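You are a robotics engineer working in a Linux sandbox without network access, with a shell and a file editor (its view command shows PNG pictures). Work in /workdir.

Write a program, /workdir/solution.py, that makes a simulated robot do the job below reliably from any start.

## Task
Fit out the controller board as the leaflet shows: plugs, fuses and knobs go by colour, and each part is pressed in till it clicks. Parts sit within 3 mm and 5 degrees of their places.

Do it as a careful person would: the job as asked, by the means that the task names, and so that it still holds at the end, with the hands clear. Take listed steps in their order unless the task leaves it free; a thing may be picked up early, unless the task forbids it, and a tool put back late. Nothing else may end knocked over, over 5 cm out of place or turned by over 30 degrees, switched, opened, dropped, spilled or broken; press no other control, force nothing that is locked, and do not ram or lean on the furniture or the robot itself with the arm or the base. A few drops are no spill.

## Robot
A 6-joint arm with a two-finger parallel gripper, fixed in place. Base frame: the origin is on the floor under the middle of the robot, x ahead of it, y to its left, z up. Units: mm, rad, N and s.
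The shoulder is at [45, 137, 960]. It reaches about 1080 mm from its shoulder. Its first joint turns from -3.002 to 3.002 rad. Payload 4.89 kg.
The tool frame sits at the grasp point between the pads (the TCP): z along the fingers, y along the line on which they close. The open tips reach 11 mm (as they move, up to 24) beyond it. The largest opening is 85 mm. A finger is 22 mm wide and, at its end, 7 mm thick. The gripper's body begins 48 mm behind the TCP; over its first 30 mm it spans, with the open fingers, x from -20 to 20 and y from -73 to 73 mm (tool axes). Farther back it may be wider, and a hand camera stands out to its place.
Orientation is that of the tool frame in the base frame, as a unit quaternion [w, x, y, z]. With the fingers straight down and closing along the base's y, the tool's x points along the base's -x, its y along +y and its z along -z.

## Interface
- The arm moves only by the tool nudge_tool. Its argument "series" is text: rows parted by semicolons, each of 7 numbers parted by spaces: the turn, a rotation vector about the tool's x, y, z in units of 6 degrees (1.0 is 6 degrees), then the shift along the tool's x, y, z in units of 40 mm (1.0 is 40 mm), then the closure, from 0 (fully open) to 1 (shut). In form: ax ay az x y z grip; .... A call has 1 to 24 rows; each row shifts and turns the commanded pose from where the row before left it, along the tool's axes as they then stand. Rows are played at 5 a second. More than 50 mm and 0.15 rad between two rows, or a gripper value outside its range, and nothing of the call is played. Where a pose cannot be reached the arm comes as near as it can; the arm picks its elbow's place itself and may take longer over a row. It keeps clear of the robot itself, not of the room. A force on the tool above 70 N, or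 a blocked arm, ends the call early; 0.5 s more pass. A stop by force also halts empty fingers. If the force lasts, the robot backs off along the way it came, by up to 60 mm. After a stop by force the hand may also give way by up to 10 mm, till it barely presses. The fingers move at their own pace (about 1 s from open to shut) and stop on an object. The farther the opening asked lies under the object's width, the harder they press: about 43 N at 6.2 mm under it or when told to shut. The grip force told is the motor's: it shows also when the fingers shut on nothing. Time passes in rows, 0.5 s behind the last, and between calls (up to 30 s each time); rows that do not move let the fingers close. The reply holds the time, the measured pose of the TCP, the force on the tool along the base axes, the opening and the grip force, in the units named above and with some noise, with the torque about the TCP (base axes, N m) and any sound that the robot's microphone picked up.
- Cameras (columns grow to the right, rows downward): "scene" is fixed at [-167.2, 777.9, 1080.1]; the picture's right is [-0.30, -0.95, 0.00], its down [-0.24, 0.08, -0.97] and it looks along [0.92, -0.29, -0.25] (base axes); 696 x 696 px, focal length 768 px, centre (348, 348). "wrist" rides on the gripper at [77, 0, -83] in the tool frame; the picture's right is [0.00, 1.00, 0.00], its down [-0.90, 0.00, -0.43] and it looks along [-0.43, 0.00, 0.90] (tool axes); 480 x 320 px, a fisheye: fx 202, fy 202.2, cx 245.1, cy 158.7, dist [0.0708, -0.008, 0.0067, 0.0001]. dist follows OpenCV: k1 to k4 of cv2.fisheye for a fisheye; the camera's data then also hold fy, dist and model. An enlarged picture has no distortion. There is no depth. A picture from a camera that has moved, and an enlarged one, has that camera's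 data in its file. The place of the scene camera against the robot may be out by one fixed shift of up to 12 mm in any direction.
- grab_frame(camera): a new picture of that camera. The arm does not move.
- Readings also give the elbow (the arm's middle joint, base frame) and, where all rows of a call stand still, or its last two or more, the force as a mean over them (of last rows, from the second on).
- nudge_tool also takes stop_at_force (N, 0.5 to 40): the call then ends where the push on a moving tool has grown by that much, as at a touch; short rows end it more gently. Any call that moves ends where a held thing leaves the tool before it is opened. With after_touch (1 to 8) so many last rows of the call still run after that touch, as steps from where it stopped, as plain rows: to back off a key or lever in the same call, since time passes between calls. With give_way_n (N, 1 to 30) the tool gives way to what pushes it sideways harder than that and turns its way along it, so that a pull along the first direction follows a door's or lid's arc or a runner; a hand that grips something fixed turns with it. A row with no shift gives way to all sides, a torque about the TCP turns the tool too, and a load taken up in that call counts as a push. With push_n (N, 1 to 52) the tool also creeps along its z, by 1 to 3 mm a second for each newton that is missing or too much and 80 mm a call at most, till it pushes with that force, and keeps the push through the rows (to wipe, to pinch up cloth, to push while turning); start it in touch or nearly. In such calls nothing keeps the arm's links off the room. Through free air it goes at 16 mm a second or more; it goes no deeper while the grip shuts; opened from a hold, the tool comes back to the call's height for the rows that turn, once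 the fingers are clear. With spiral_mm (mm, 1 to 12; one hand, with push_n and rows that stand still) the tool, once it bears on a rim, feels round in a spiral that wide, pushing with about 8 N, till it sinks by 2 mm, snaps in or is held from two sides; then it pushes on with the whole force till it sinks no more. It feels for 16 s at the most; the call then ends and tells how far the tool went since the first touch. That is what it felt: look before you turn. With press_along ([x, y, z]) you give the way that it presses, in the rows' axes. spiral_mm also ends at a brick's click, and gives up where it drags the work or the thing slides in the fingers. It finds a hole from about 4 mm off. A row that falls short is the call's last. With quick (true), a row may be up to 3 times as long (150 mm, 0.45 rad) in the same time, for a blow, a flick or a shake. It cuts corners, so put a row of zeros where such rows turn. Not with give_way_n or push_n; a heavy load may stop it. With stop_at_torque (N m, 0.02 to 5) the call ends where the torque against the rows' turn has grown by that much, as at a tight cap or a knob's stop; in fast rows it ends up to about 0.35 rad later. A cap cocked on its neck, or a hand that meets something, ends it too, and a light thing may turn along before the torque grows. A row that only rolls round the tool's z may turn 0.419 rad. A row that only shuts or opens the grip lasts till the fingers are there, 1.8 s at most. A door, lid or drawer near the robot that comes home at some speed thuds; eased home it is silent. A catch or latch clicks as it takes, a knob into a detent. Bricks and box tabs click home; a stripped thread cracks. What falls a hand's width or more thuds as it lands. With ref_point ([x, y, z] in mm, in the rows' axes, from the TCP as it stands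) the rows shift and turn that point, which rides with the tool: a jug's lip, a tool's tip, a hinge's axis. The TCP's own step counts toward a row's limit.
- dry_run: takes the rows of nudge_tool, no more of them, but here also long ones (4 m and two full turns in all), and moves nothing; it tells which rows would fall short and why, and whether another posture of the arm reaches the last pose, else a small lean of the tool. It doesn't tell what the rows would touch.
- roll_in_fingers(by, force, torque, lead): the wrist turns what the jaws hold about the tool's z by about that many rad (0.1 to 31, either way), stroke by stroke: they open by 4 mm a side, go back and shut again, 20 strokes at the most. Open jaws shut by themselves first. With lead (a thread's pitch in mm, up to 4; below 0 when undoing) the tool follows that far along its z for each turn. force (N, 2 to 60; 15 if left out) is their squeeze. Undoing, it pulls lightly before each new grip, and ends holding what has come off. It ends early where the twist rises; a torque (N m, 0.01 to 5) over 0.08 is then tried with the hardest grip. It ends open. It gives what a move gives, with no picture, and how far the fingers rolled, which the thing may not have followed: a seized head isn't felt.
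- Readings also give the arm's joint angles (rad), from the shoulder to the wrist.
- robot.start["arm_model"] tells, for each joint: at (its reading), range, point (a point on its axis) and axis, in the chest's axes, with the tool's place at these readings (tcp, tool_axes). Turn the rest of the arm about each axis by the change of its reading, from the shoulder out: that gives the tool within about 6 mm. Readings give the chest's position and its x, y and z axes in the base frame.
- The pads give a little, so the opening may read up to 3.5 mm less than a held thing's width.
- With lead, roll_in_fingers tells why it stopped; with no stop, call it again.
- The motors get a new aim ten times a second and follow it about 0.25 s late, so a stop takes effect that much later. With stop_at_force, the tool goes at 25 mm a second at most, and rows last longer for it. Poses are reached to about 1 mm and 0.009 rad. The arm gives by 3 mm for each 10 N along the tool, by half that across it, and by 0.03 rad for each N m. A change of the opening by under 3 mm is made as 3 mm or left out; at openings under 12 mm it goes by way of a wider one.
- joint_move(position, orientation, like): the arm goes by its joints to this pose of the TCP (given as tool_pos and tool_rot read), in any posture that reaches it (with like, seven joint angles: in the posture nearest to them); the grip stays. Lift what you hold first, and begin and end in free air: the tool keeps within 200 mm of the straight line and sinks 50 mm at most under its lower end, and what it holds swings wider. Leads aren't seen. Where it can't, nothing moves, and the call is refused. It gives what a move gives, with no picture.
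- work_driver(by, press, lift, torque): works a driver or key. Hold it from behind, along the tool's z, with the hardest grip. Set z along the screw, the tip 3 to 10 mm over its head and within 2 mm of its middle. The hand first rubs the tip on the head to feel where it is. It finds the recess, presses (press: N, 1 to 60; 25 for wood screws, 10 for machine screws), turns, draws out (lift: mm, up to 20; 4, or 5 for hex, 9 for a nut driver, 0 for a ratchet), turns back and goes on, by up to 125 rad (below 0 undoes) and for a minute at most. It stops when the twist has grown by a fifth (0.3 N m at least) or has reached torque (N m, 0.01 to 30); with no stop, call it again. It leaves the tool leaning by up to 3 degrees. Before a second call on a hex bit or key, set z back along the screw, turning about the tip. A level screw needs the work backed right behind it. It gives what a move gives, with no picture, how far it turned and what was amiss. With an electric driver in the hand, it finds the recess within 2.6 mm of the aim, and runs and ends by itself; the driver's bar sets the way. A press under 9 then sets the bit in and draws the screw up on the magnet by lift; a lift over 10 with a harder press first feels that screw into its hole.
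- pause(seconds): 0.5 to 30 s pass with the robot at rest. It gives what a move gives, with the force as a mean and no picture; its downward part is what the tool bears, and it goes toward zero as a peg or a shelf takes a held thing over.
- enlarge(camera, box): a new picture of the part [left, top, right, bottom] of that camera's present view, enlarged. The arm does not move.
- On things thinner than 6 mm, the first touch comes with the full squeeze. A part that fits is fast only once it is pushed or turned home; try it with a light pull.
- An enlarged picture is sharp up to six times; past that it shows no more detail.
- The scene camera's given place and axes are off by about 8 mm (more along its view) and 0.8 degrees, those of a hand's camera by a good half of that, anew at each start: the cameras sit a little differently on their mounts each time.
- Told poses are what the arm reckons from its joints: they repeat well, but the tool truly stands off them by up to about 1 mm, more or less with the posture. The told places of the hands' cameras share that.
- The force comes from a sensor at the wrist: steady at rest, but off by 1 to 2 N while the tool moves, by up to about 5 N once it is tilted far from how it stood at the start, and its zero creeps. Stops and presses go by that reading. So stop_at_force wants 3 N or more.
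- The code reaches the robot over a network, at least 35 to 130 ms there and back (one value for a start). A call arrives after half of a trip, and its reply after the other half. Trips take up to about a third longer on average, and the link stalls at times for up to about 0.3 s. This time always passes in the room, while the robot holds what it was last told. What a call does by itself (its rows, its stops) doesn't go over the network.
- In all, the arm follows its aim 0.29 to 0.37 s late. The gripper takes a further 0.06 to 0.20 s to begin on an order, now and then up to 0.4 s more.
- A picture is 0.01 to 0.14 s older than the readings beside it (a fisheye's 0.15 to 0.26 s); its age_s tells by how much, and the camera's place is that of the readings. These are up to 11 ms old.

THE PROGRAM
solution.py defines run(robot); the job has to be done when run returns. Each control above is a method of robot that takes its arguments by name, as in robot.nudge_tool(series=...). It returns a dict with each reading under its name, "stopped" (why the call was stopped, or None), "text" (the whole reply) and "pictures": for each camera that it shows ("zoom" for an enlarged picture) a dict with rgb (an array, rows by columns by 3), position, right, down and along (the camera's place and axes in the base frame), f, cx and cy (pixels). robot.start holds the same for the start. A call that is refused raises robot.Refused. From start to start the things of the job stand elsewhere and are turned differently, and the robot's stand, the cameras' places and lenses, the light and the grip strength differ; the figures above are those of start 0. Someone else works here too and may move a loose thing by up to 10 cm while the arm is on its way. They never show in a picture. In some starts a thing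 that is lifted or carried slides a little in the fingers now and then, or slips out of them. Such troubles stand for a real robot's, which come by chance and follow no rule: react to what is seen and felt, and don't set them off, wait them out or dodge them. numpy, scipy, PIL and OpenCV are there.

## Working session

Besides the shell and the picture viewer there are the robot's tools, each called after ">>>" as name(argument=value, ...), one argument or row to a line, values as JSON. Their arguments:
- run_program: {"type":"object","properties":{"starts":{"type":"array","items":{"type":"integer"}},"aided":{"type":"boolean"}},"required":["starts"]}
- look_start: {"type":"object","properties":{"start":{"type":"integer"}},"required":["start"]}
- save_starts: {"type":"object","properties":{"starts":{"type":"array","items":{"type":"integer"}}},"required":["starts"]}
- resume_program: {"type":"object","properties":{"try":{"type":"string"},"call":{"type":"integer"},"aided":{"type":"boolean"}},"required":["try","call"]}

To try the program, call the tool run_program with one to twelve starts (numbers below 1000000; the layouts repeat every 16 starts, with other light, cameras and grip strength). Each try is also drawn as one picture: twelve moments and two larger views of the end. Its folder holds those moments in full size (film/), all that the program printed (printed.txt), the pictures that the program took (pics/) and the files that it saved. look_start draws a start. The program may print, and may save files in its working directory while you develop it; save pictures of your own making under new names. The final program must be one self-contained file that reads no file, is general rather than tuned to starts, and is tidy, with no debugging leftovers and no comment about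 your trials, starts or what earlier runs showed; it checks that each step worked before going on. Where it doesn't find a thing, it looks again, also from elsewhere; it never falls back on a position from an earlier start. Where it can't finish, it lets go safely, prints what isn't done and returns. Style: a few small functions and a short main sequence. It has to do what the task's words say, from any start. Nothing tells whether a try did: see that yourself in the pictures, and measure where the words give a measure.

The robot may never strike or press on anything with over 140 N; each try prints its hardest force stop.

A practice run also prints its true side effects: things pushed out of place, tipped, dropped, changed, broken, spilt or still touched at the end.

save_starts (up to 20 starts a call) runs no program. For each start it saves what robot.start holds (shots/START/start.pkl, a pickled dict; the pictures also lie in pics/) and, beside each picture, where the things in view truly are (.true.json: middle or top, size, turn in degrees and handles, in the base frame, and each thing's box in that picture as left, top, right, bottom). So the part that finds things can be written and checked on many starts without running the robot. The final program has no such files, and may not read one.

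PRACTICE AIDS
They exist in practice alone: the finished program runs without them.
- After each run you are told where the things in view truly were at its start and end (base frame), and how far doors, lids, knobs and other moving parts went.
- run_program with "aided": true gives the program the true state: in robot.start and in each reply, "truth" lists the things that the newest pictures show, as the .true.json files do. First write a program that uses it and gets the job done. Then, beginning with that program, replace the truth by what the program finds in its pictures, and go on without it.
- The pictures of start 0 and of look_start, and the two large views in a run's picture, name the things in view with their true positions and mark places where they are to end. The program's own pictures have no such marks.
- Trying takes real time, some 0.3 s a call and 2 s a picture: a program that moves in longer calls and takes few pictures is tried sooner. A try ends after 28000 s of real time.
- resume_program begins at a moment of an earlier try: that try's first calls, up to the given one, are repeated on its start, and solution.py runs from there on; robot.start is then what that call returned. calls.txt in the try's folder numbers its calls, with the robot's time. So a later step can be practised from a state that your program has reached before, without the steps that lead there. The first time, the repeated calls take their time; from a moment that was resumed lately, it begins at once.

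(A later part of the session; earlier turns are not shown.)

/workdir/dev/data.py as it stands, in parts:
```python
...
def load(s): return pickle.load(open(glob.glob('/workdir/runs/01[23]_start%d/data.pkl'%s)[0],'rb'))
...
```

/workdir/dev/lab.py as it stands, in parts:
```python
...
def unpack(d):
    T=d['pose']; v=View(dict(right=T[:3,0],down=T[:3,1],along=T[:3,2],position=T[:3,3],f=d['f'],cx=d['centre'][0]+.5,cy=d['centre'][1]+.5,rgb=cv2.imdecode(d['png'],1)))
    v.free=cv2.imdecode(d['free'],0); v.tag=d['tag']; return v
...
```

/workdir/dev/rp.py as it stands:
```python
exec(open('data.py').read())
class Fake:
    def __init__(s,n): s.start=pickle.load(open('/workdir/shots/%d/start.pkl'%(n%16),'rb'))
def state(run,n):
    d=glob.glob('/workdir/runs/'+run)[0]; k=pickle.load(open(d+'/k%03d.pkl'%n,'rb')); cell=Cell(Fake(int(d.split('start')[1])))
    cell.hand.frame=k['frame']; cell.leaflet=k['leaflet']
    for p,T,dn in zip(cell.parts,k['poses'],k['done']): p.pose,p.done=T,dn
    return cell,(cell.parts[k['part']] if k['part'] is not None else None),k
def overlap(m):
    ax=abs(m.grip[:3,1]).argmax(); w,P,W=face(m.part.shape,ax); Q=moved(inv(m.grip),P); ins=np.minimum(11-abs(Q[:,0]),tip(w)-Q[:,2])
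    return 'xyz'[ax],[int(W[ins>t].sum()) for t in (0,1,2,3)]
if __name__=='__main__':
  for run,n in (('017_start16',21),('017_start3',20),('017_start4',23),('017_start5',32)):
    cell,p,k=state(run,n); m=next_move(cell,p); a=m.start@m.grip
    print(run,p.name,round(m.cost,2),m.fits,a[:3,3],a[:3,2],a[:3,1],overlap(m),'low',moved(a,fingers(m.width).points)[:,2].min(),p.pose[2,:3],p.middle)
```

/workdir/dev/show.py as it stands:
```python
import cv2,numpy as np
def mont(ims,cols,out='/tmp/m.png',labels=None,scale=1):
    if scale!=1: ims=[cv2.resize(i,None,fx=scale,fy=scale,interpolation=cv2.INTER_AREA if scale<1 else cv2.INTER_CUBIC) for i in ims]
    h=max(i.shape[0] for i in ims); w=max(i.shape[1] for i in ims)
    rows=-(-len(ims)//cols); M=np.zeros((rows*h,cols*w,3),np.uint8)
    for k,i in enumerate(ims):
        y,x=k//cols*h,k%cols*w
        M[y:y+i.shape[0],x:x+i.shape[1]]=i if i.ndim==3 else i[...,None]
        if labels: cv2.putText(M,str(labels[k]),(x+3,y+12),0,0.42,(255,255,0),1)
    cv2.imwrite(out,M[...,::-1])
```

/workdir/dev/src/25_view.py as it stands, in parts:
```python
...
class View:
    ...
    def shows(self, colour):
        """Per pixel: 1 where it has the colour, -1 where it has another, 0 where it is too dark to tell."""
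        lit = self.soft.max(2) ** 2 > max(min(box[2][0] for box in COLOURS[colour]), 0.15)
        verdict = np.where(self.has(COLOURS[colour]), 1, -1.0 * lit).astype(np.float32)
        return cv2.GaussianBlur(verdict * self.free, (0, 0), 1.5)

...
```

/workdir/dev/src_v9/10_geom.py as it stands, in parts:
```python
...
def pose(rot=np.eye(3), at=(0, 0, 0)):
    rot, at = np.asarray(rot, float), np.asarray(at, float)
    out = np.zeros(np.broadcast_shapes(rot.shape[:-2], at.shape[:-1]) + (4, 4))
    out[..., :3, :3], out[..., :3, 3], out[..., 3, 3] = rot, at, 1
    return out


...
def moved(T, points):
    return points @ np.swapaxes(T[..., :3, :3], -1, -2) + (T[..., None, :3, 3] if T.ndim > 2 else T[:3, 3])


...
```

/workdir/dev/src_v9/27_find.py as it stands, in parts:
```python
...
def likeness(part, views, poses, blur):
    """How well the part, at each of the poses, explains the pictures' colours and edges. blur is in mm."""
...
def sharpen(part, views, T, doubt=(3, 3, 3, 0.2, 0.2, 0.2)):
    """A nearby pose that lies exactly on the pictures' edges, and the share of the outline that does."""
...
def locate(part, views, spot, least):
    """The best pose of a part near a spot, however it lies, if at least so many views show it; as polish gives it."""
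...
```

```bash
cd /workdir/dev/src; cat 60_act.py 90_run.py; head -60 /workdir/runs/026_start246/log.txt | cut -c1-200; grep -n -B3 -A12 "1445.0" /workdir/runs/026_start246/log.txt | cut -c1-200
```

```text
# ---------------------------------------------------------------- taking, fitting and leaving

HOVER = 21  # the height over its seat at which a part is looked at
SLIDES = pose(at=[(x, 0, z) for x in np.arange(-10, 11, 2.5) for z in np.arange(-7.5, 13, 2.5)])  # along the pads


def holds(hand, move):
    """Whether the opening is that of the part."""
    return -3.5 < hand.width - move.width < 1.5


def feel(hand, near, goal, stride, force):
    """Goes to a pose by way of one near it, slowly, and stops at a touch."""
    if not hand.go(near, stride=2 * stride, stop_at_force=force + 1):
        hand.go(goal, stride=stride, stop_at_force=force)


def take(cell, move):
    """Grips a part, after a last look to see that it is still there."""
    hand, part = cell.hand, move.part
    hand.open_to(move.width + WIDER)
    up = upward(move.start @ move.grip)
    cell.travel([shift(*28 * up) @ move.start @ move.grip])
    view = cell.picture(part.middle, 45)
    seen, share = sharpen(part, [view], move.start, (0.7, 0.7, 0.7, 0.02, 0.02, 0.02))
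    note("before", round(share, 2), moved(seen, part.shape.middle) - part.middle)  # dev
    keep("before", [view], part, seen)  # dev
    if share < 0.3:
        raise Trouble("the part has moved")
    goal = seen @ move.grip
    feel(hand, shift(*12 * up) @ goal, raised(goal, -0.5), 2.5, 5)
    if norm(hand.pose[:3, 3] - goal[:3, 3]) > 2.5:
        part.lost = part.middle
        raise Trouble("something is in the fingers' way")
    hand.open_to(0)
    note("gripped", hand.width, unstep(inv(goal) @ hand.pose))  # dev
    if not holds(hand, move):
        raise Trouble("the grip missed")
    move.grip = move.grip @ step(unstep(inv(goal) @ hand.pose) * (1, 0, 1, 0, 1, 0))
    cell.move, part.pose = move, None


def lift(hand):
    stopped = hand.go(shift(*16 * upward(hand.pose)) @ hand.pose, stride=6, rest=0)
    if stopped:
        raise Trouble(stopped)


def see_grip(cell, wary):
    """Corrects the grip by a picture of the held part. Gives the picture, and how far the part has slid."""
    hand, move = cell.hand, cell.move
    part, expected = move.part, hand.pose @ inv(move.grip)
    view = cell.picture(moved(expected, part.shape.middle) - 8 * Z, 55)
    seen, share = sharpen(part, [view], expected, (1, 1, 1, 0.008, 0.008, 0.008))
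    shares = [share]  # dev
    if wary or share < 0.5:
        fits = [sharpen(part, [view], T, (1, 1, 1, 0.025, 0.025, 0.025)) for T in hand.pose @ SLIDES @ inv(move.grip)]
        scores = likeness(part, [view], np.array([seen, *(T for T, _ in fits)]), 0.3)
        fits = [(seen, share), *compress(fits, scores[1:] >= scores[0])]
        best = max(fits, key=lambda fit: fit[1] - 0.015 * norm((fit[0] - expected)[:, 3]))
        shares.append(best[1])  # dev
        if best[1] > max(share + 0.1, 0.65):
            seen, share = best
    note("in hand", [round(float(s), 2) for s in shares], unstep(inv(expected) @ seen) * (1, 1, 1, 57, 57, 57))  # dev
    keep("hand", [view], part, seen)  # dev
    if share < 0.35 or not holds(hand, move):
        raise Trouble("the part does not sit in the fingers as it should")
    move.grip = inv(seen) @ hand.pose
    view.cover(part.shape.solids, seen)
    return view, norm((seen - expected)[:, 3])


def board_offset(cell, part, view):
    """How far off the board shows round a part's seat, and the share of its outline that is borne out."""
    cell.cover_fitted([view])
    near = BOARD.with_edges(norm(BOARD.points - part.seat[:3, 3], axis=1) < 48)
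    return fit_edges(near, [view], lambda x, view: inv(view.pose) @ shift(*x), (1, 1, 0.4))


def see_seat(cell, view):
    """Moves the work frame half way to where the board shows under the held part; gives the rest of the way."""
    x, share = board_offset(cell, cell.move.part, view)
    note("board", round(share, 2), x)  # dev
    keep("board", [view], None, shift(*x))  # dev
    if share < 0.3:
        cell.astray = True
        raise Trouble("the board is not where it was")
    cell.hand.frame = cell.hand.frame @ shift(*x[:2] / 2, 0)
    return shift(*x[:2] / 2, x[2])


def see_height(cell, part):
    """How far a part stands over its seat, by a picture from the side, and the share of its outline that shows."""
    view = cell.look(part.middle, toward(-90, 55))
    keep("height", [view], part, part.seat)  # dev
    starts = [raised(part.seat, height) for height in range(5)]
    fits = [sharpen(part, [view], T, (0.5, 0.5, 0.5, 0.01, 0.01, 0.01)) for T in starts]
    seen, share = max(fits, key=lambda fit: fit[1])
    view.cover(part.shape.solids, seen)
    off = (seen - part.seat)[:3, 3] - board_offset(cell, part, view)[0]
    note("height", part.name, round(share, 2), off, label(cell, part))  # dev
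    sight = view.pose[:3, 3] - part.middle
    return off[2] - sight[2] * (off[:2] @ sight[:2]) / (sight[:2] @ sight[:2]), share


def hover(cell, goals, height=HOVER):
    """Brings the held part over the first of the goals that the arm can get to."""
    move = cell.move
    move.goal = goals[cell.travel(raised(goal, height) @ move.grip for goal in goals)]


def push(hand, depth, force):
    """Presses straight down, far enough to make up for the arm's give. A hand that is stopped in the middle of a
    click goes back to where it was stopped and can draw the part out again, so it then presses once more."""
    for _ in range(3):
        clicks = hand.clicks
        stopped = hand.go(raised(hand.pose, -depth - 0.55 * force), stride=1.6, stop_at_force=force)
        if not stopped or hand.clicks == clicks:
            return
        depth, force = 2, min(force + 3, 40)


def press_in(cell, seat, force):
    """Lowers the held part till it bears, and presses it if it has found its way in. Tells whether it clicked."""
    hand, entry = cell.hand, cell.move.part.entry
    goal, clicks = seat @ cell.move.grip, hand.clicks
    above, below = raised(goal, 13), raised(goal, -3)

    def height():
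        return hand.pose[2, 3] - goal[2, 3]

    hand.follow([*hand.way(hand.pose, above, stride=2), *hand.way(above, below, stride=1.2)], stop_at_force=4)
    note("touch", hand.pose[:3, 3] - goal[:3, 3])  # dev
    if entry < height() < entry + 4 and hand.width > 3:  # feel round for the way in, bearing lightly
        low = raised(goal, height() - 2.5)
        hand.follow([*(shift(*turn(Z, 45 * i)[:3, 0] * (0.8 + 0.04 * i)) @ low for i in range(17)), low])
        hand.go(below, stride=1.2, stop_at_force=4)
        note("felt", hand.pose[:3, 3] - goal[:3, 3])  # dev
    if height() < entry and hand.width > 3:
        push(hand, height(), force)
        note("pressed", hand.pose[:3, 3] - goal[:3, 3], hand.clicks - clicks)  # dev
    return hand.clicks > clicks


def insert(cell):
    """Fits the held part into its socket, looking and trying again where it does not go in."""
    hand, move = cell.hand, cell.move
    part, seats = move.part, raised(move.part.seat, 1) @ move.part.spins
    hover(cell, [move.goal])
    for attempt, aside in enumerate((0, 0, 1.5, -1.5)):
        view, slid = see_grip(cell, attempt > (part.kind is transformer))
        if slid > 3:
            hover(cell, open_goals(cell, move, seats))
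            view, slid = see_grip(cell, False)
        seat = see_seat(cell, view) @ raised(move.goal, -1)
        sight = (view.pose - seat)[:2, 3]  # one picture tells least along its line of sight
        if press_in(cell, shift(*aside * sight / norm(sight), 0) @ seat, min(part.force + 3 * attempt, 40)):
            return
        if hand.go(raised(seat, HOVER + 1) @ move.grip, stride=5) or hand.width < 3:
            raise Trouble("the part was lost over its socket")
        if part.kind is transformer:  # its pins cannot be seen from above, and fit only one way round
            move.reconsider(turn(Z, -90))
            hover(cell, open_goals(cell, move, seats))
    raise Trouble("the part does not go in")


def press_on_top(cell, part):
    """Presses a part that stands in its socket home with the shut fingertips."""
    hand, top = cell.hand, part.rough.points[:, 2].max()
    poses = raised(part.seat, top + tip(0) + 6) @ turn(Z, (90, 270, 0, 180)) @ DOWN
    hand.open_to(0)
    cell.travel(raised(T, 12) for T in poses[cell.room(poses, 0)])
    hand.go(raised(hand.pose, -24), stride=2.5, stop_at_force=4)
    push(hand, 2, min(part.force + 8, 40))
    part.presses += 1
    note("top", hand.pose[2, 3] - tip(0) - top - part.seat[2, 3], hand.reading.get("heard"))  # dev
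    let_go(cell)


def set_down(cell, goals):
    """Lowers the held part onto the table."""
    hand, move = cell.hand, cell.move
    hover(cell, goals, 26)
    feel(hand, raised(move.goal, 5) @ move.grip, raised(move.goal, -4) @ move.grip, 1.5, 3)
    move.part.pose = hand.pose @ inv(move.grip)
    move.part.shifts += 1


def shove(cell, part):
    """Pushes a part to where the fingers have more room round it."""
    hand, options = cell.hand, shoves(cell, part)[:20]
    hand.open_to(0)
    start, travel = options[cell.travel(raised(T, 35) for T, _ in options)]
    note("shove", start[:3, 3], travel[:3, 3])  # dev
    if not hand.go(start, stride=2.5, stop_at_force=4):
        hand.go(travel @ start, stride=2.5, stop_at_force=5)
        part.pose = shift(*(hand.pose - start)[:2, 3], 0) @ part.pose
    let_go(cell)


def let_go(cell):
    """Opens the fingers a little, draws them out upward, and rises till they could open fully over everything."""
    hand = cell.hand
    if cell.move or (hand.closure == 1 and hand.width > 1):
        hand.open_to(max(hand.width, cell.move.width if cell.move else 0) + LOOSER)
    cell.move = None
    points = np.concatenate([fingers(width).points for width in (round(hand.width), 85)])
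    for way, most, stride in ((upward(hand.pose), 30, 8), (Z, 90, 16)):
        missing = CARRY - moved(hand.pose, points)[:, 2].min()
        if missing > 0:
            hand.go(shift(*min(missing, most) * way) @ hand.pose, stride=stride, rest=0)
    note("clear", moved(hand.pose, points)[:, 2].min())  # dev
    cell.map()


def recover(cell):
    """Frees the hand after trouble: a part that it still holds is laid aside."""
    hand, move = cell.hand, cell.move
    if move and hand.width > 3:
        move.grip = move.planned
        places = rests(cell, move.part, hand.pose[:3, 3], pose(move.start[:3, :3]))
        goals = np.array([raised(place, 1) @ look for place in places for look in move.part.looks])
        try:
            set_down(cell, [*open_goals(cell, move, goals)[:12], move.start])
        except Trouble:
            note("TROUBLE aside")  # dev
            if hand.width > 3:
                hand.go(raised(hand.pose, -100), stride=4, stop_at_force=4)
    if move and move.part.pose is None:
        move.part.lost = hand.pose[:3, 3]
    let_go(cell)
# ---------------------------------------------------------------- the job

def orient(cell):
    """Finds the board, or finds it again."""
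    hand, old = cell.hand, cell.hand.frame
    for aside in (0, 40, -40, 80, -80):
        if find_board(hand, aside) and calibrate(cell):
            if cell.surveys:
                cell.leaflet = inv(hand.frame) @ old @ cell.leaflet
            cell.astray = False
            cell.map()
            return
    raise Unsafe("the board was not found")


def confirm(cell, part):
    """Counts a part as done if it shows no higher than its seat, or if it has twice borne a full press on top."""
    part.pose = part.seat
    cell.map()
    height, share = see_height(cell, part)
    part.pose, part.done = raised(part.seat, height), (height < 0.9 and share > 0.45) or part.presses > 1


def advance(cell, part):
    """Takes the next step with a part: finds it, fits it, or makes that easier."""
    upset(cell, part)  # dev
    if cell.astray:
        orient(cell)
    if part.pose is None or part.lost is not None or not inspect(cell, part):
        survey(cell, part)
    elif part.sunk:
        press_on_top(cell, part)
        confirm(cell, part)
    else:
        handle(cell, part)


def handle(cell, part):
    """Fits a loose part, or brings it to where it can be gripped better."""
    move = next_move(cell, part)
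    note("move", part.name, move and (round(float(move.cost), 2), bool(move.fits), move.width, move.goal[:3, 3].round(), [round(np.degrees(np.arccos(-(T @ move.grip)[2, 2]))) for T in (move.start, move.goal)], round(float((move.goal @ move.grip)[2, 0]), 1)))  # dev
    if move is None or part.balks > (0 if move.cost > 2.3 else 2):  # a poor grip gets one try, a good one three
        part.mishaps, part.balks = part.mishaps + 1, 0
        shove(cell, part)
        return
    part.balks += 1
    take(cell, move)
    part.balks = 0
    lift(cell.hand)
    meddle(cell)  # dev
    if move.fits:
        insert(cell)
        unseat(cell)  # dev
        let_go(cell)
        confirm(cell, part)
    else:
        set_down(cell, [move.goal])
        let_go(cell)


def fit(cell, part):
    """Goes on with a part until it is in, or cannot be found, or will not go."""
    part.searches = 0
    for _ in range(45):
        if part.done or part.searches > 10:
            return
        try:
            advance(cell, part)
        except (Trouble, cell.hand.robot.Refused) as trouble:
            print(f"{part.name}: {trouble}")
            note("TROUBLE", part.name, trouble)  # dev
            part.mishaps += 1
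            recover(cell)
        if cell.hand.knocks > 2:
            raise Unsafe("the hand keeps running into something")


def run(robot):
    cell = Cell(robot)
    CELL.append(cell)  # dev
    try:
        for part in 2 * cell.parts:  # a part that would not go gets a second turn at the end
            fit(cell, part)
    except (Unsafe, robot.Refused) as reason:
        print(f"Stopped: {reason}.")
        recover(cell)
    cell.hand.go(raised(cell.hand.pose, 80))
    left = [part.name for part in cell.parts if not part.done]
    print("Not fitted: " + ", ".join(left) if left else "All parts are fitted.")
    print(cell.hand.reading["time_s"], time.process_time(), [part.mishaps for part in cell.parts], cell.surveys)  # dev
   3.4       . 11  [ 533.   515.4 1021.8] F [-0.1 -0.2 -0.9] w 85.1  
   6.5       . 11  [-83.79 -55.88 136.72] F [0.57 0.28 0.  ] w 85.1  
  10.1       . 13  [ 59.46  51.13 140.72] F [-0.64  0.07 -0.6 ] w 85.1  
  13.8       . 14  [145.19  16.02 119.62] F [0.35 0.35 0.6 ] w 85.1  
  17.5       . 14  [-54.26  34.45 147.22] F [ 0.28  0.71 -0.5 ] w 85.1  
  21.8       . 17  [-10.57  30.72 147.62] F [-0.57  0.14 -0.2 ] w 85.1  
  24.9       . 11  [ -6.76  17.14 132.12] F [-0.28  0.57 -0.7 ] w 85.1  
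  27.6       . 13  [-156.89  -40.22  113.52] F [-0.28  0.71 -0.5 ] w 85.1  {'out of reach, approached as far as the arm can': "row 9 (row 9: the arm would meet the robot's body; short by 12.0 mm and 0
  31.3       . 14  [ -0.33 -36.47 130.72] F [-0.28  0.   -0.4 ] w 85.1  
  31.3 calibrate [ 0.76  5.3  -0.05] [ 2.24 -3.67 -1.47] 0.81884974 [580.   551.55 750.7 ]
  31.3 calibrate [ 0.02  0.02 -0.  ] [ 0.07 -0.07 -0.02] 0.81789654 [580.   551.55 750.7 ]
  31.3 calibrate [-0.  0.  0.] [0.   0.01 0.01] 0.81864107 [580.   551.55 750.7 ]
  37.0       . 16  [-416.6  -163.28  170.7 ] F [ 0.42 -0.   -0.4 ] w 85.1  
  39.7       . 9  [-301.41 -163.03  170.4 ] F [-0.42  0.14 -0.1 ] w 85.1  
  42.2       . 8  [-196.12 -154.57  171.7 ] F [-0.21  0.07 -0.1 ] w 85.1  
  44.9       . 8  [ -89.26 -142.86  170.4 ] F [-0.49  0.07 -0.6 ] w 85.1  
  47.4       . 8  [  20.99 -129.88  171.8 ] F [-0.49  0.21 -0.5 ] w 85.1  
  50.1       . 9  [ 135.41 -115.56  171.  ] F [-0.64  0.21 -0.3 ] w 85.1  
  52.8       . 9  [ 250.6  -116.45  171.3 ] F [-0.64  0.07  0.1 ] w 85.1  
  55.5       . 9  [319.5   -0.47 171.7 ] F [-0.85 -0.28 -0.1 ] w 85.1  
  58.2       . 9  [202.9   -0.44 172.  ] F [ 0.21  0.07 -0.4 ] w 85.1  
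  60.9       . 9  [ 87.36  -0.9  171.8 ] F [ 0.07 -0.21 -0.3 ] w 85.1  
  63.6       . 9  [-29.24  -1.14 170.9 ] F [ 0.21  0.35 -0.4 ] w 85.1  
  66.3       . 9  [-145.07   -0.61  171.3 ] F [ 0.07  0.07 -0.3 ] w 85.1  
  69.0       . 9  [-260.39   -0.57  170.8 ] F [-0.21  0.07  0.2 ] w 85.1  
  71.7       . 9  [-377.42   -1.1   170.8 ] F [ 0.28  0.14 -0.5 ] w 85.1  
  76.0       . 17  [-403.32   52.02  171.5 ] F [-0.28 -0.14 -0.6 ] w 85.1  
  78.7       . 9  [-287.57   52.13  171.  ] F [-0.21  0.07 -0.1 ] w 85.1  
  81.4       . 9  [-171.25   51.24  171.7 ] F [-0.35  0.21  0.  ] w 85.1  
  84.1       . 9  [-56.13  52.69 171.7 ] F [-0.42 -0.14 -0.3 ] w 85.1  
  86.6       . 8  [ 47.53  56.98 171.2 ] F [ 0.21  0.07 -0.3 ] w 85.1  
  89.3       . 9  [162.51  57.16 171.4 ] F [-0.35 -0.07 -0.4 ] w 85.1  
  91.8       . 8  [268.16  65.55 170.9 ] F [-0.57  0.14 -0.2 ] w 85.1  
  95.9       . 16  [-141.11  143.07  170.4 ] F [ 0.71  0.42 -0.5 ] w 85.1  
  98.4       . 8  [-229.15  141.81  172.2 ] F [ 0.71 -0.28 -0.7 ] w 85.1  
 100.9       . 8  [-338.62  130.45  166.  ] F [ 0.85 -0.   -0.1 ] w 85.1  
 100.9       keep 1 survey
 100.9 leaflet [(0.53, 93), (0.7, 102), (0.7, 102), (0.68, 111), (0.69, 112), (0.43, 120), (0.41, 125), (0.43, 131), (0.45, 135)]
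 100.9 found purple card [307.  25.  13.] 2003
 100.9 found purple card [256. -34.  13.] 1687
 100.9 found grey plug [-154.  106.   11.] 1100
 100.9 found white relay [-169.   -5.   18.] 1057
 100.9 found white relay [-271. -116.   12.] 831
 100.9 found white relay [-215. -117.   10.] 819
 100.9 found red knob [305. -57.  15.] 666
 100.9 found green plug [-340.  160.    7.] 523
 100.9 found blue knob [195. -24.  13.] 515
 100.9 found blue plug [-192.   62.   18.] 440
 100.9 found white knob [ 171. -113.   10.] 435
 100.9 found yellow fuse [-340.  -61.    3.] 419
 100.9 found red fuse [-220.  -62.   17.] 395
 100.9 found orange plug [-292.  148.    7.] 372
 100.9 found blue fuse [-159.  -94.    9.] 242
 100.9 found copper transformer [169.  54.  27.] 108
 134.4       . 13  [-339.99  104.22   67.5 ] F [ 0.92 -0.35  0.5 ] w 85.1  
 138.1       . 14  [-333.04  127.83   83.  ] F [-0.28 -0.28 -0.1 ] w 85.1  
 143.8       . 48  [-344.64  120.49   97.5 ] F [ 0.42 -0.14  0.3 ] w 85.1  
 149.4       . 48  [-354.12  114.98   75.6 ] F [0.   0.14 0.2 ] w 85.1  
 149.4 inspect green plug [-340.  160.    7.] 947 0.68 [ 0.21 -0.41  0.01 -0.04 -0.01 -0.02]
 149.4       keep 2 inspect
786-1433.0 height red knob 0.81 [0.09 0.02 0.08] 
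787-1436.2       . 11  [ 163.79 -103.04   92.4 ] F [-0.85  0.99 -0.4 ] w 85.1  
788-1440.3       . 16  [ 239.87 -104.53   56.1 ] F [0.14 0.71 1.4 ] w 85.1  
789:1445.0       . 19  [203.91 -77.13  77.9 ] F [-0.78  1.34  0.9 ] w 85.1  
790:1445.0 inspect white knob [ 171. -113.   10.] 421 0.28 [-8.35  1.11  8.5   0.09  1.61 -0.13]
791:1445.0       keep 92 inspect
792-1449.0       . 11  [  26.12 -103.84  176.1 ] F [-0.21  1.2  -0.2 ] w 85.1  
793-1451.5       . 8  [ 130.61 -118.92  177.8 ] F [-0.42  1.13 -0.1 ] w 85.1  
794-1454.2       . 9  [ 253.09 -117.06  177.5 ] F [-1.13  0.99  0.3 ] w 85.1  
795-1456.7       . 8  [ 355.11 -132.21  178.4 ] F [-0.92  0.92  0.3 ] w 85.1  
796-1459.4       . 9  [320.93  -1.86 176.9 ] F [-0.28  0.57  0.  ] w 85.1  
797-1462.1       . 9  [199.45  -3.44 178.4 ] F [-0.35  0.5   0.1 ] w 85.1  
798-1464.8       . 9  [ 82.49  -5.03 178.7 ] F [0.07 0.78 0.5 ] w 85.1  
799-1464.8       keep 93 survey
800-1464.8 still blue knob 3 0.62334216 511.7392975061762
801-1464.8 found white knob [251.  66.  27.] 350
802-1475.5       . 16  [288.52  48.16  98.9 ] F [0.   0.85 0.9 ] w 85.1  
803-1479.0       . 13  [235.78  51.61 106.5 ] F [-0.49  1.06 -0.1 ] w 85.1  
```

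```bash
cd /workdir/dev; export OMP_NUM_THREADS=1 OPENBLAS_NUM_THREADS=1; sed -n 1,45p src/25_view.py; S=500 C=220 python3 kv.py 026_start246 92 92r
```

```text
# ---------------------------------------------------------------- pictures

# Ranges of hue, saturation and value.
COLOURS = {"green": [((75, 165), (0.2, 1), (0.15, 1))],
           "orange": [((10, 42), (0.72, 1), (0.3, 1)), ((28, 43), (0.3, 1), (0.93, 1)),
                      ((29, 43), (0.42, 1), (0.82, 1))],
           "copper": [((5, 38), (0.68, 1), (0.15, 1))],
           "yellow": [((43, 66), (0.3, 1), (0.3, 1))],
           "red": [((-25, 11), (0.35, 1), (0.15, 1))],
           "blue": [((212, 245), (0.28, 1), (0.15, 1)), ((200, 245), (0.66, 1), (0.15, 1))],
           "purple": [((250, 305), (0.2, 1), (0.15, 1))],
           "white": [((-30, 330), (0, 0.22), (0.55, 1))],
           "grey": [((-30, 330), (0, 0.19), (0.45, 1))],
           "black": [((-30, 330), (0, 0.25), (0, 0.5)), ((-30, 330), (0, 1), (0, 0.15))]}
AKIN = [{"red", "orange", "copper", "yellow"}, {"blue", "purple"}]  # colours that light and shade can confuse


def camera_pose(picture):
    return pose(np.c_[picture["right"], picture["down"], picture["along"]], picture["position"])


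class View:
    """A picture without distortion, and where its camera stood."""

    def __init__(self, picture, frame=np.eye(4), error=np.eye(4)):
        self.pose = frame @ camera_pose(picture) @ error
        self.f, self.centre, self.rgb = picture["f"], np.array([picture["cx"], picture["cy"]]) - 0.5, picture["rgb"]
        self.free = np.ones(self.rgb.shape[:2], np.uint8)  # the pixels that count

    @property
    @functools.lru_cache(10)
    def soft(self):
        return cv2.GaussianBlur(np.sqrt(self.rgb / np.float32(255)), (0, 0), 1)

    def has(self, boxes):
        """Per pixel: whether it lies in one of these ranges of colour."""
        hsv = cv2.cvtColor(self.soft ** 2, cv2.COLOR_RGB2HSV)
        hsv[..., 0] = (hsv[..., 0] + 30) % 360 - 30
        return np.any([cv2.inRange(hsv, *np.array(box, float).T + [[-1e-4], [1e-4]]) for box in boxes], 0)

    @functools.lru_cache(40)
    def shows(self, colour):
        """Per pixel: 1 where it has the colour, -1 where it has another, 0 where it is too dark to tell."""
        lit = self.soft.max(2) ** 2 > max(min(box[2][0] for box in COLOURS[colour]), 0.15)
        verdict = np.where(self.has(COLOURS[colour]), 1, -1.0 * lit).astype(np.float32)
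```

View /tmp/m.png

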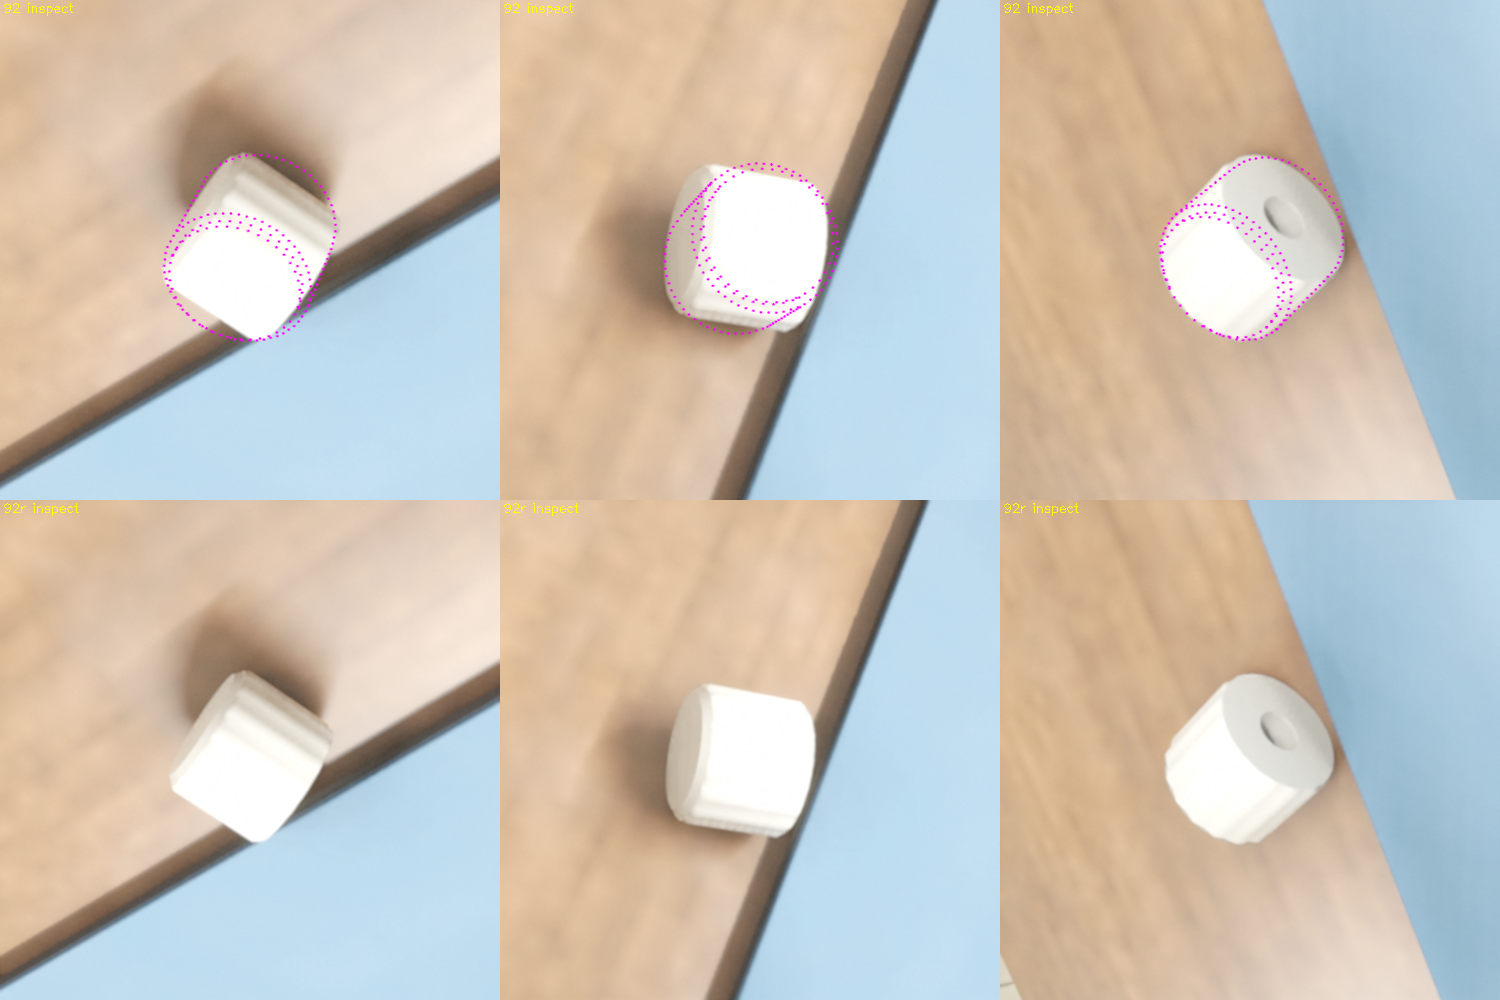

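```bash
cd /workdir/dev; export OMP_NUM_THREADS=1 OPENBLAS_NUM_THREADS=1; cat data.py; cat > /tmp/k1.py <<'E'
exec(open('rp.py').read().split("if __name__")[0])
cell,p,k=state('026_start246',92)
V=[unpack(d) for d in k['views']]
print(p.name,p.pose.round(2))
for nm,T in (('survey',p.pose),('chosen',k['T'])):
    S,sh=sharpen(p,V,T); print(nm,likeness(p,V,T[None],1),likeness(p,V,T[None],0.3),'->',sh,likeness(p,V,S[None],0.3),moved(S,p.shape.middle),S[2,:3])
for i in range(8):
    sc,T,sh=locate(p,V,p.middle,2); print(round(sc),round(sh,2),moved(T,p.shape.middle),T[:3,2])
mont([ (127+127*cv2.cvtColor(cv2.resize(v.shows('white'),(400,400)),cv2.COLOR_GRAY2RGB)).astype(np.uint8) for v in V],3)
E
python3 /tmp/k1.py
```

```text
exec(open('/workdir/dev/lab.py').read())
from show import mont
STARTS=[16,33,2,3,4,5,6,23,8,9,10,11,12,13,14,15]
def load(s): return pickle.load(open(glob.glob('/workdir/runs/01[23]_start%d/data.pkl'%s)[0],'rb'))
def ortho(views,T,ur,vr,s=1):
    u,v=np.meshgrid(np.arange(ur[0],ur[1],1/s),np.arange(vr[1],vr[0],-1/s)); P=np.stack([u,v,0*u],-1)
    acc=np.zeros(P.shape,np.float32); W=np.zeros(u.shape,np.float32)+1e-6
    for w in views:
        px=w.pixels(inv(w.pose)@T,P); k=sample(w.free,px)*np.exp(-norm(px-240,axis=-1)/15); acc+=sample(w.rgb,px)*k[...,None]*1e6; W+=k*1e6
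    return (acc/W[...,None]).astype(np.uint8)
white knob [[   0.05   -0.95    0.31  168.6 ]
 [  -0.07   -0.31   -0.95 -105.29]
 [   1.      0.02   -0.08   11.1 ]
 [   0.      0.      0.      1.  ]]
survey [615.59] [302.9] -> 0.5693602 [406.85] [ 171.1  -113.91    9.18] [ 0.99 -0.11  0.01]
chosen [680.57] [413.41] -> 0.27719414 [422.8] [ 171.02 -113.08    9.98] [0.04 0.18 0.98]
417 0.28 [ 171.13 -113.      9.94] [0.15 0.   0.99]
452 0.36 [ 170.99 -112.08   11.31] [ 0.3  -0.92 -0.26]
438 0.28 [ 170.85 -113.16   10.04] [0.24 0.04 0.97]
418 0.29 [ 171.13 -113.      9.95] [0.15 0.   0.99]
459 0.36 [ 170.99 -112.08   11.34] [ 0.3  -0.92 -0.26]
438 0.28 [ 170.85 -113.15   10.04] [0.23 0.04 0.97]
431 0.27 [ 171.01 -113.08    9.97] [0.18 0.02 0.98]
459 0.36 [ 170.99 -112.11   11.33] [ 0.3  -0.92 -0.26]
```

View /tmp/m.png

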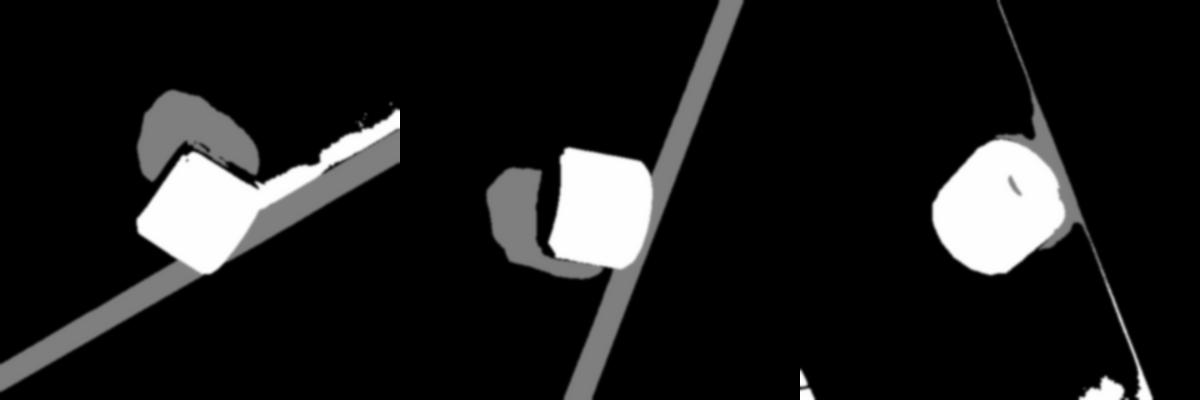

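```bash
cd /workdir/runs/026_start246; grep -n -B8 -A8 "^2160.3 TROUBLE" log.txt | cut -c1-250; cat printed.txt | tail; ls | grep -v '^k' ; grep -n "2160\.\|2155\.\|215[0-9]\." calls.txt | cut -c1-300; grep -c . calls.txt; cat /workdir/start0/pics/000_scene.true.json | python3 -c "
import json,sys
for t in json.load(sys.stdin)['things']: print({k:v for k,v in t.items() if k!='box'})" | cut -c1-200 | tail -30
```

```text
1045-2146.3       . 11  [-230.61  154.92  159.5 ] F [-0.07  0.64 -0.3 ] w 85.1  
1046-2146.3       keep 122 survey
1047-2146.3 still blue knob 0 0 -2.357931497730058
1048-2146.3 found white knob [-356.  231.   24.] 113
1049-2154.2       . 11  [-325.75  187.82   87.5 ] F [0.71 0.85 0.  ] w 85.1  
1050-2157.3       . 11  [-362.68  169.89   79.2 ] F [ 0.14  1.13 -0.2 ] w 85.1  
1051-2160.3       . 13  [-303.78  174.15   66.3 ] F [0.85 1.27 0.7 ] w 85.1 stopped in row 12: the arm was blocked (forearm on something outside); 
1052-2160.3    raised at travel < look < inspect < advance < fit
1053:2160.3 TROUBLE white knob stopped in row 12: the arm was blocked (forearm on something outside); the commanded pose is now the measured one
1054-2161.9       . 4  [-299.46  176.62   90.8 ] F [0.5  0.92 0.1 ] w 85.1  
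1055-2162.9       . 1  [-299.96  176.13   92.3 ] F [0.57 0.99 0.  ] w 85.1  
1056-2162.9 clear 69.87254824040016
1057-2166.1       . 11  [-325.82  188.45   87.9 ] F [ 0.43  0.99 -0.2 ] w 85.1  
1058-2169.2       . 11  [-362.19  170.24   79.8 ] F [-0.28  1.13 -0.2 ] w 85.1  
1059-2173.5       . 17  [-286.08  194.64   51.  ] F [0.99 0.85 1.  ] w 85.1  
1060-2173.5       keep 123 inspect0
1061-2173.5 inspect white knob [-356.  231.   24.] 112 0.24 [11.61  4.77 21.99 -3.07  0.52 -0.21]
white knob: the part has moved
white knob: stopped in row 12: the arm was blocked (forearm on something outside); the commanded pose is now the measured one
white knob: there is no way there
Not fitted: white knob
3497.5 634.794693611 [0, 0, 0, 0, 0, 0, 0, 0, 0, 0, 0, 0, 0, 0, 4, 0] 31
calls.txt
film
film.png
log.txt
pics
printed.txt
solution.py
1022:1022 2154.2 s nudge_tool
1023:1023 2154.3 s enlarge
1024:1024 2157.3 s nudge_tool
1025:1025 2157.4 s enlarge
1026:1026 2160.3 s nudge_tool
1704cat: /workdir/start0/pics/000_scene.true.json: No such file or directory
Traceback (most recent call last):
  File "<string>", line 3, in <module>
    for t in json.load(sys.stdin)['things']: print({k:v for k,v in t.items() if k!='box'})
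             ~~~~~~~~~^^^^^^^^^^^
json.decoder.JSONDecodeError: Expecting value: line 1 column 1 (char 0)
```

```bash
cd /workdir/runs; grep -l "blocked" */log.txt | head -30; grep -h "blocked" */log.txt | grep TROUBLE | cut -c1-160 | head -20; grep -h "passed its limit" */log.txt | cut -c1-200 | head; grep -c "out of reach" 026*/log.txt; grep -h "out of reach" 026*/log.txt | sed -E "s/.*arm can': //" | cut -c1-90 | sed -E 's/[0-9.]+/N/g' | sort | uniq -c | sort -rn | head
```

```text
026_start246/log.txt
2160.3 TROUBLE white knob stopped in row 12: the arm was blocked (forearm on something outside); the commanded pose is now the measured one
2747.3       . 18  [  19.26 -118.04   55.22] F [ 6.36 -4.67  5.2 ] w 42.0 stopped in row 18: the force on the tool passed its limit at 80 N (the 
2747.3 TROUBLE aside stopped in row 18: the force on the tool passed its limit at 80 N (the readings are from after the stop); the commanded pose is now the measured one
2748.5       . 28 {'stop_at_force': 4} [  19.33 -118.81   54.52] F [ 5.16 -6.02  6.6 ] w 42.0 stopped in row 1: the force on the tool passed its limit at 70 N (the  
1587.8       . 19  [-25.39  70.84 115.03] F [0.36 5.27 3.6 ] w 85.3 stopped in row 6: the force on the tool passed its limit at 94 N (the  
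1587.8 TROUBLE blue knob stopped in row 6: the force on the tool passed its limit at 94 N (the readings are from after the stop); the commanded pose is now the measured one
1611.1       . 16  [-118.67   15.22  108.03] F [-3.49 -0.82 -0.4 ] w 85.3 stopped in row 10: the force on the tool passed its limit at 70 N (the 
1611.1 TROUBLE blue knob stopped in row 10: the force on the tool passed its limit at 70 N (the readings are from after the stop); the commanded pose is now the measured one
1634.0       . 16  [-34.34  53.34 120.33] F [-3.14  1.31  0.7 ] w 85.3 stopped in row 5: the force on the tool passed its limit at 88 N (the  {'heard': 'pop'}
1634.0 TROUBLE blue knob stopped in row 5: the force on the tool passed its limit at 88 N (the readings are from after the stop); the commanded pose is now the measured one
1659.5       . 20  [-155.04  -25.61  126.13] F [0.77 3.91 1.6 ] w 80.9 stopped in row 18: the force on the tool passed its limit at 119 N (th 
026_start244/log.txt:0
026_start245/log.txt:1
026_start246/log.txt:1
026_start247/log.txt:0
026_start248/log.txt:1
026_start249/log.txt:0
026_start250/log.txt:1
026_start251/log.txt:1
026_start252/log.txt:1
026_start253/log.txt:0
026_start254/log.txt:1
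026_start255/log.txt:1
      8 "row N (row N: the arm would meet the robot's body; short by N mm and N rad)"}
```

```bash
cd /workdir/runs/026_start246; ls pics | wc -l; ls pics | sed -n 1,6p; ls pics | tail -4; ls film; cat /workdir/shots/6/pics/000_scene.true.json | python3 -c "
import json,sys
for t in json.load(sys.stdin)['things']: print({k:v for k,v in t.items() if k!='box'})" | cut -c1-200 | tail -40
```

```text
1350
000_scene.json
000_scene.png
000_wrist.json
000_wrist.png
001_scene.json
001_scene.png
996_zoom.json
996_zoom.png
998_zoom.json
998_zoom.png
00_0s.png
01_69s.png
02_153s.png
03_314s.png
04_620s.png
05_856s.png
06_1183s.png
07_1457s.png
08_1995s.png
09_2722s.png
10_3018s.png
11_3498s.png
{'name': 'green terminal plug', 'centre': [452.0, 906.0, 757.0], 'size': [16.0, 14.0, 22.0], 'yaw': 60.0, 'tilt': 90, 'foot_top_z': [750.0, 764.0]}
{'name': 'orange terminal plug', 'centre': [477.0, 863.0, 757.0], 'size': [24.0, 14.0, 22.0], 'yaw': -143.0, 'tilt': 90, 'foot_top_z': [750.0, 764.0]}
{'name': 'blue terminal plug', 'centre': [488.0, 731.0, 768.0], 'size': [24.0, 14.0, 22.0], 'yaw': -45.0, 'tilt': 0, 'foot_top_z': [757.0, 779.0]}
{'name': 'grey terminal plug', 'centre': [545.0, 735.0, 762.0], 'size': [31.0, 14.0, 22.0], 'yaw': 120.0, 'tilt': 109, 'foot_top_z': [750.0, 773.0]}
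{'name': 'white relay', 'centre': [306.0, 662.0, 761.0], 'size': [22.0, 17.0, 29.0], 'yaw': 160.0, 'tilt': 77, 'foot_top_z': [749.0, 773.0]}
{'name': 'white relay', 'centre': [457.0, 667.0, 767.0], 'size': [22.0, 17.0, 29.0], 'yaw': 116.0, 'tilt': 90, 'foot_top_z': [759.0, 776.0]}
{'name': 'white relay', 'centre': [345.0, 621.0, 758.0], 'size': [22.0, 17.0, 29.0], 'yaw': -116.0, 'tilt': 90, 'foot_top_z': [750.0, 767.0]}
{'name': 'red fuse', 'centre': [380.0, 663.0, 767.0], 'size': [19.0, 6.0, 19.0], 'yaw': -45.0, 'tilt': 0, 'foot_top_z': [757.0, 777.0]}
{'name': 'blue fuse', 'centre': [401.0, 598.0, 759.0], 'size': [19.0, 6.0, 19.0], 'yaw': -164.0, 'tilt': 90, 'foot_top_z': [756.0, 762.0]}
{'name': 'yellow fuse', 'centre': [296.0, 749.0, 753.0], 'size': [19.0, 6.0, 19.0], 'yaw': 8.0, 'tilt': 90, 'foot_top_z': [750.0, 756.0]}
{'name': 'plug-in transformer', 'centre': [744.0, 465.0, 773.0], 'size': [30.0, 30.0, 29.0], 'yaw': 150.0, 'tilt': 0, 'foot_top_z': [759.0, 788.0]}
{'name': 'purple driver card', 'centre': [737.0, 347.0, 763.0], 'size': [42.0, 14.0, 38.0], 'yaw': 150.0, 'tilt': 90, 'foot_top_z': [756.0, 770.0]}
{'name': 'purple driver card', 'centre': [814.0, 352.0, 763.0], 'size': [42.0, 14.0, 38.0], 'yaw': 134.0, 'tilt': 90, 'foot_top_z': [756.0, 770.0]}
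{'name': 'red knob', 'centre': [755.0, 296.0, 764.0], 'size': [20.0, 20.0, 16.0], 'yaw': -48.0, 'tilt': 0, 'foot_top_z': [756.0, 772.0]}
{'name': 'white knob', 'centre': [621.0, 351.0, 760.0], 'size': [20.0, 20.0, 16.0], 'yaw': -25.0, 'tilt': 90, 'foot_top_z': [747.0, 772.0]}
{'name': 'blue knob', 'centre': [701.0, 397.0, 764.0], 'size': [20.0, 20.0, 16.0], 'yaw': -82.0, 'tilt': 0, 'foot_top_z': [756.0, 772.0]}
```

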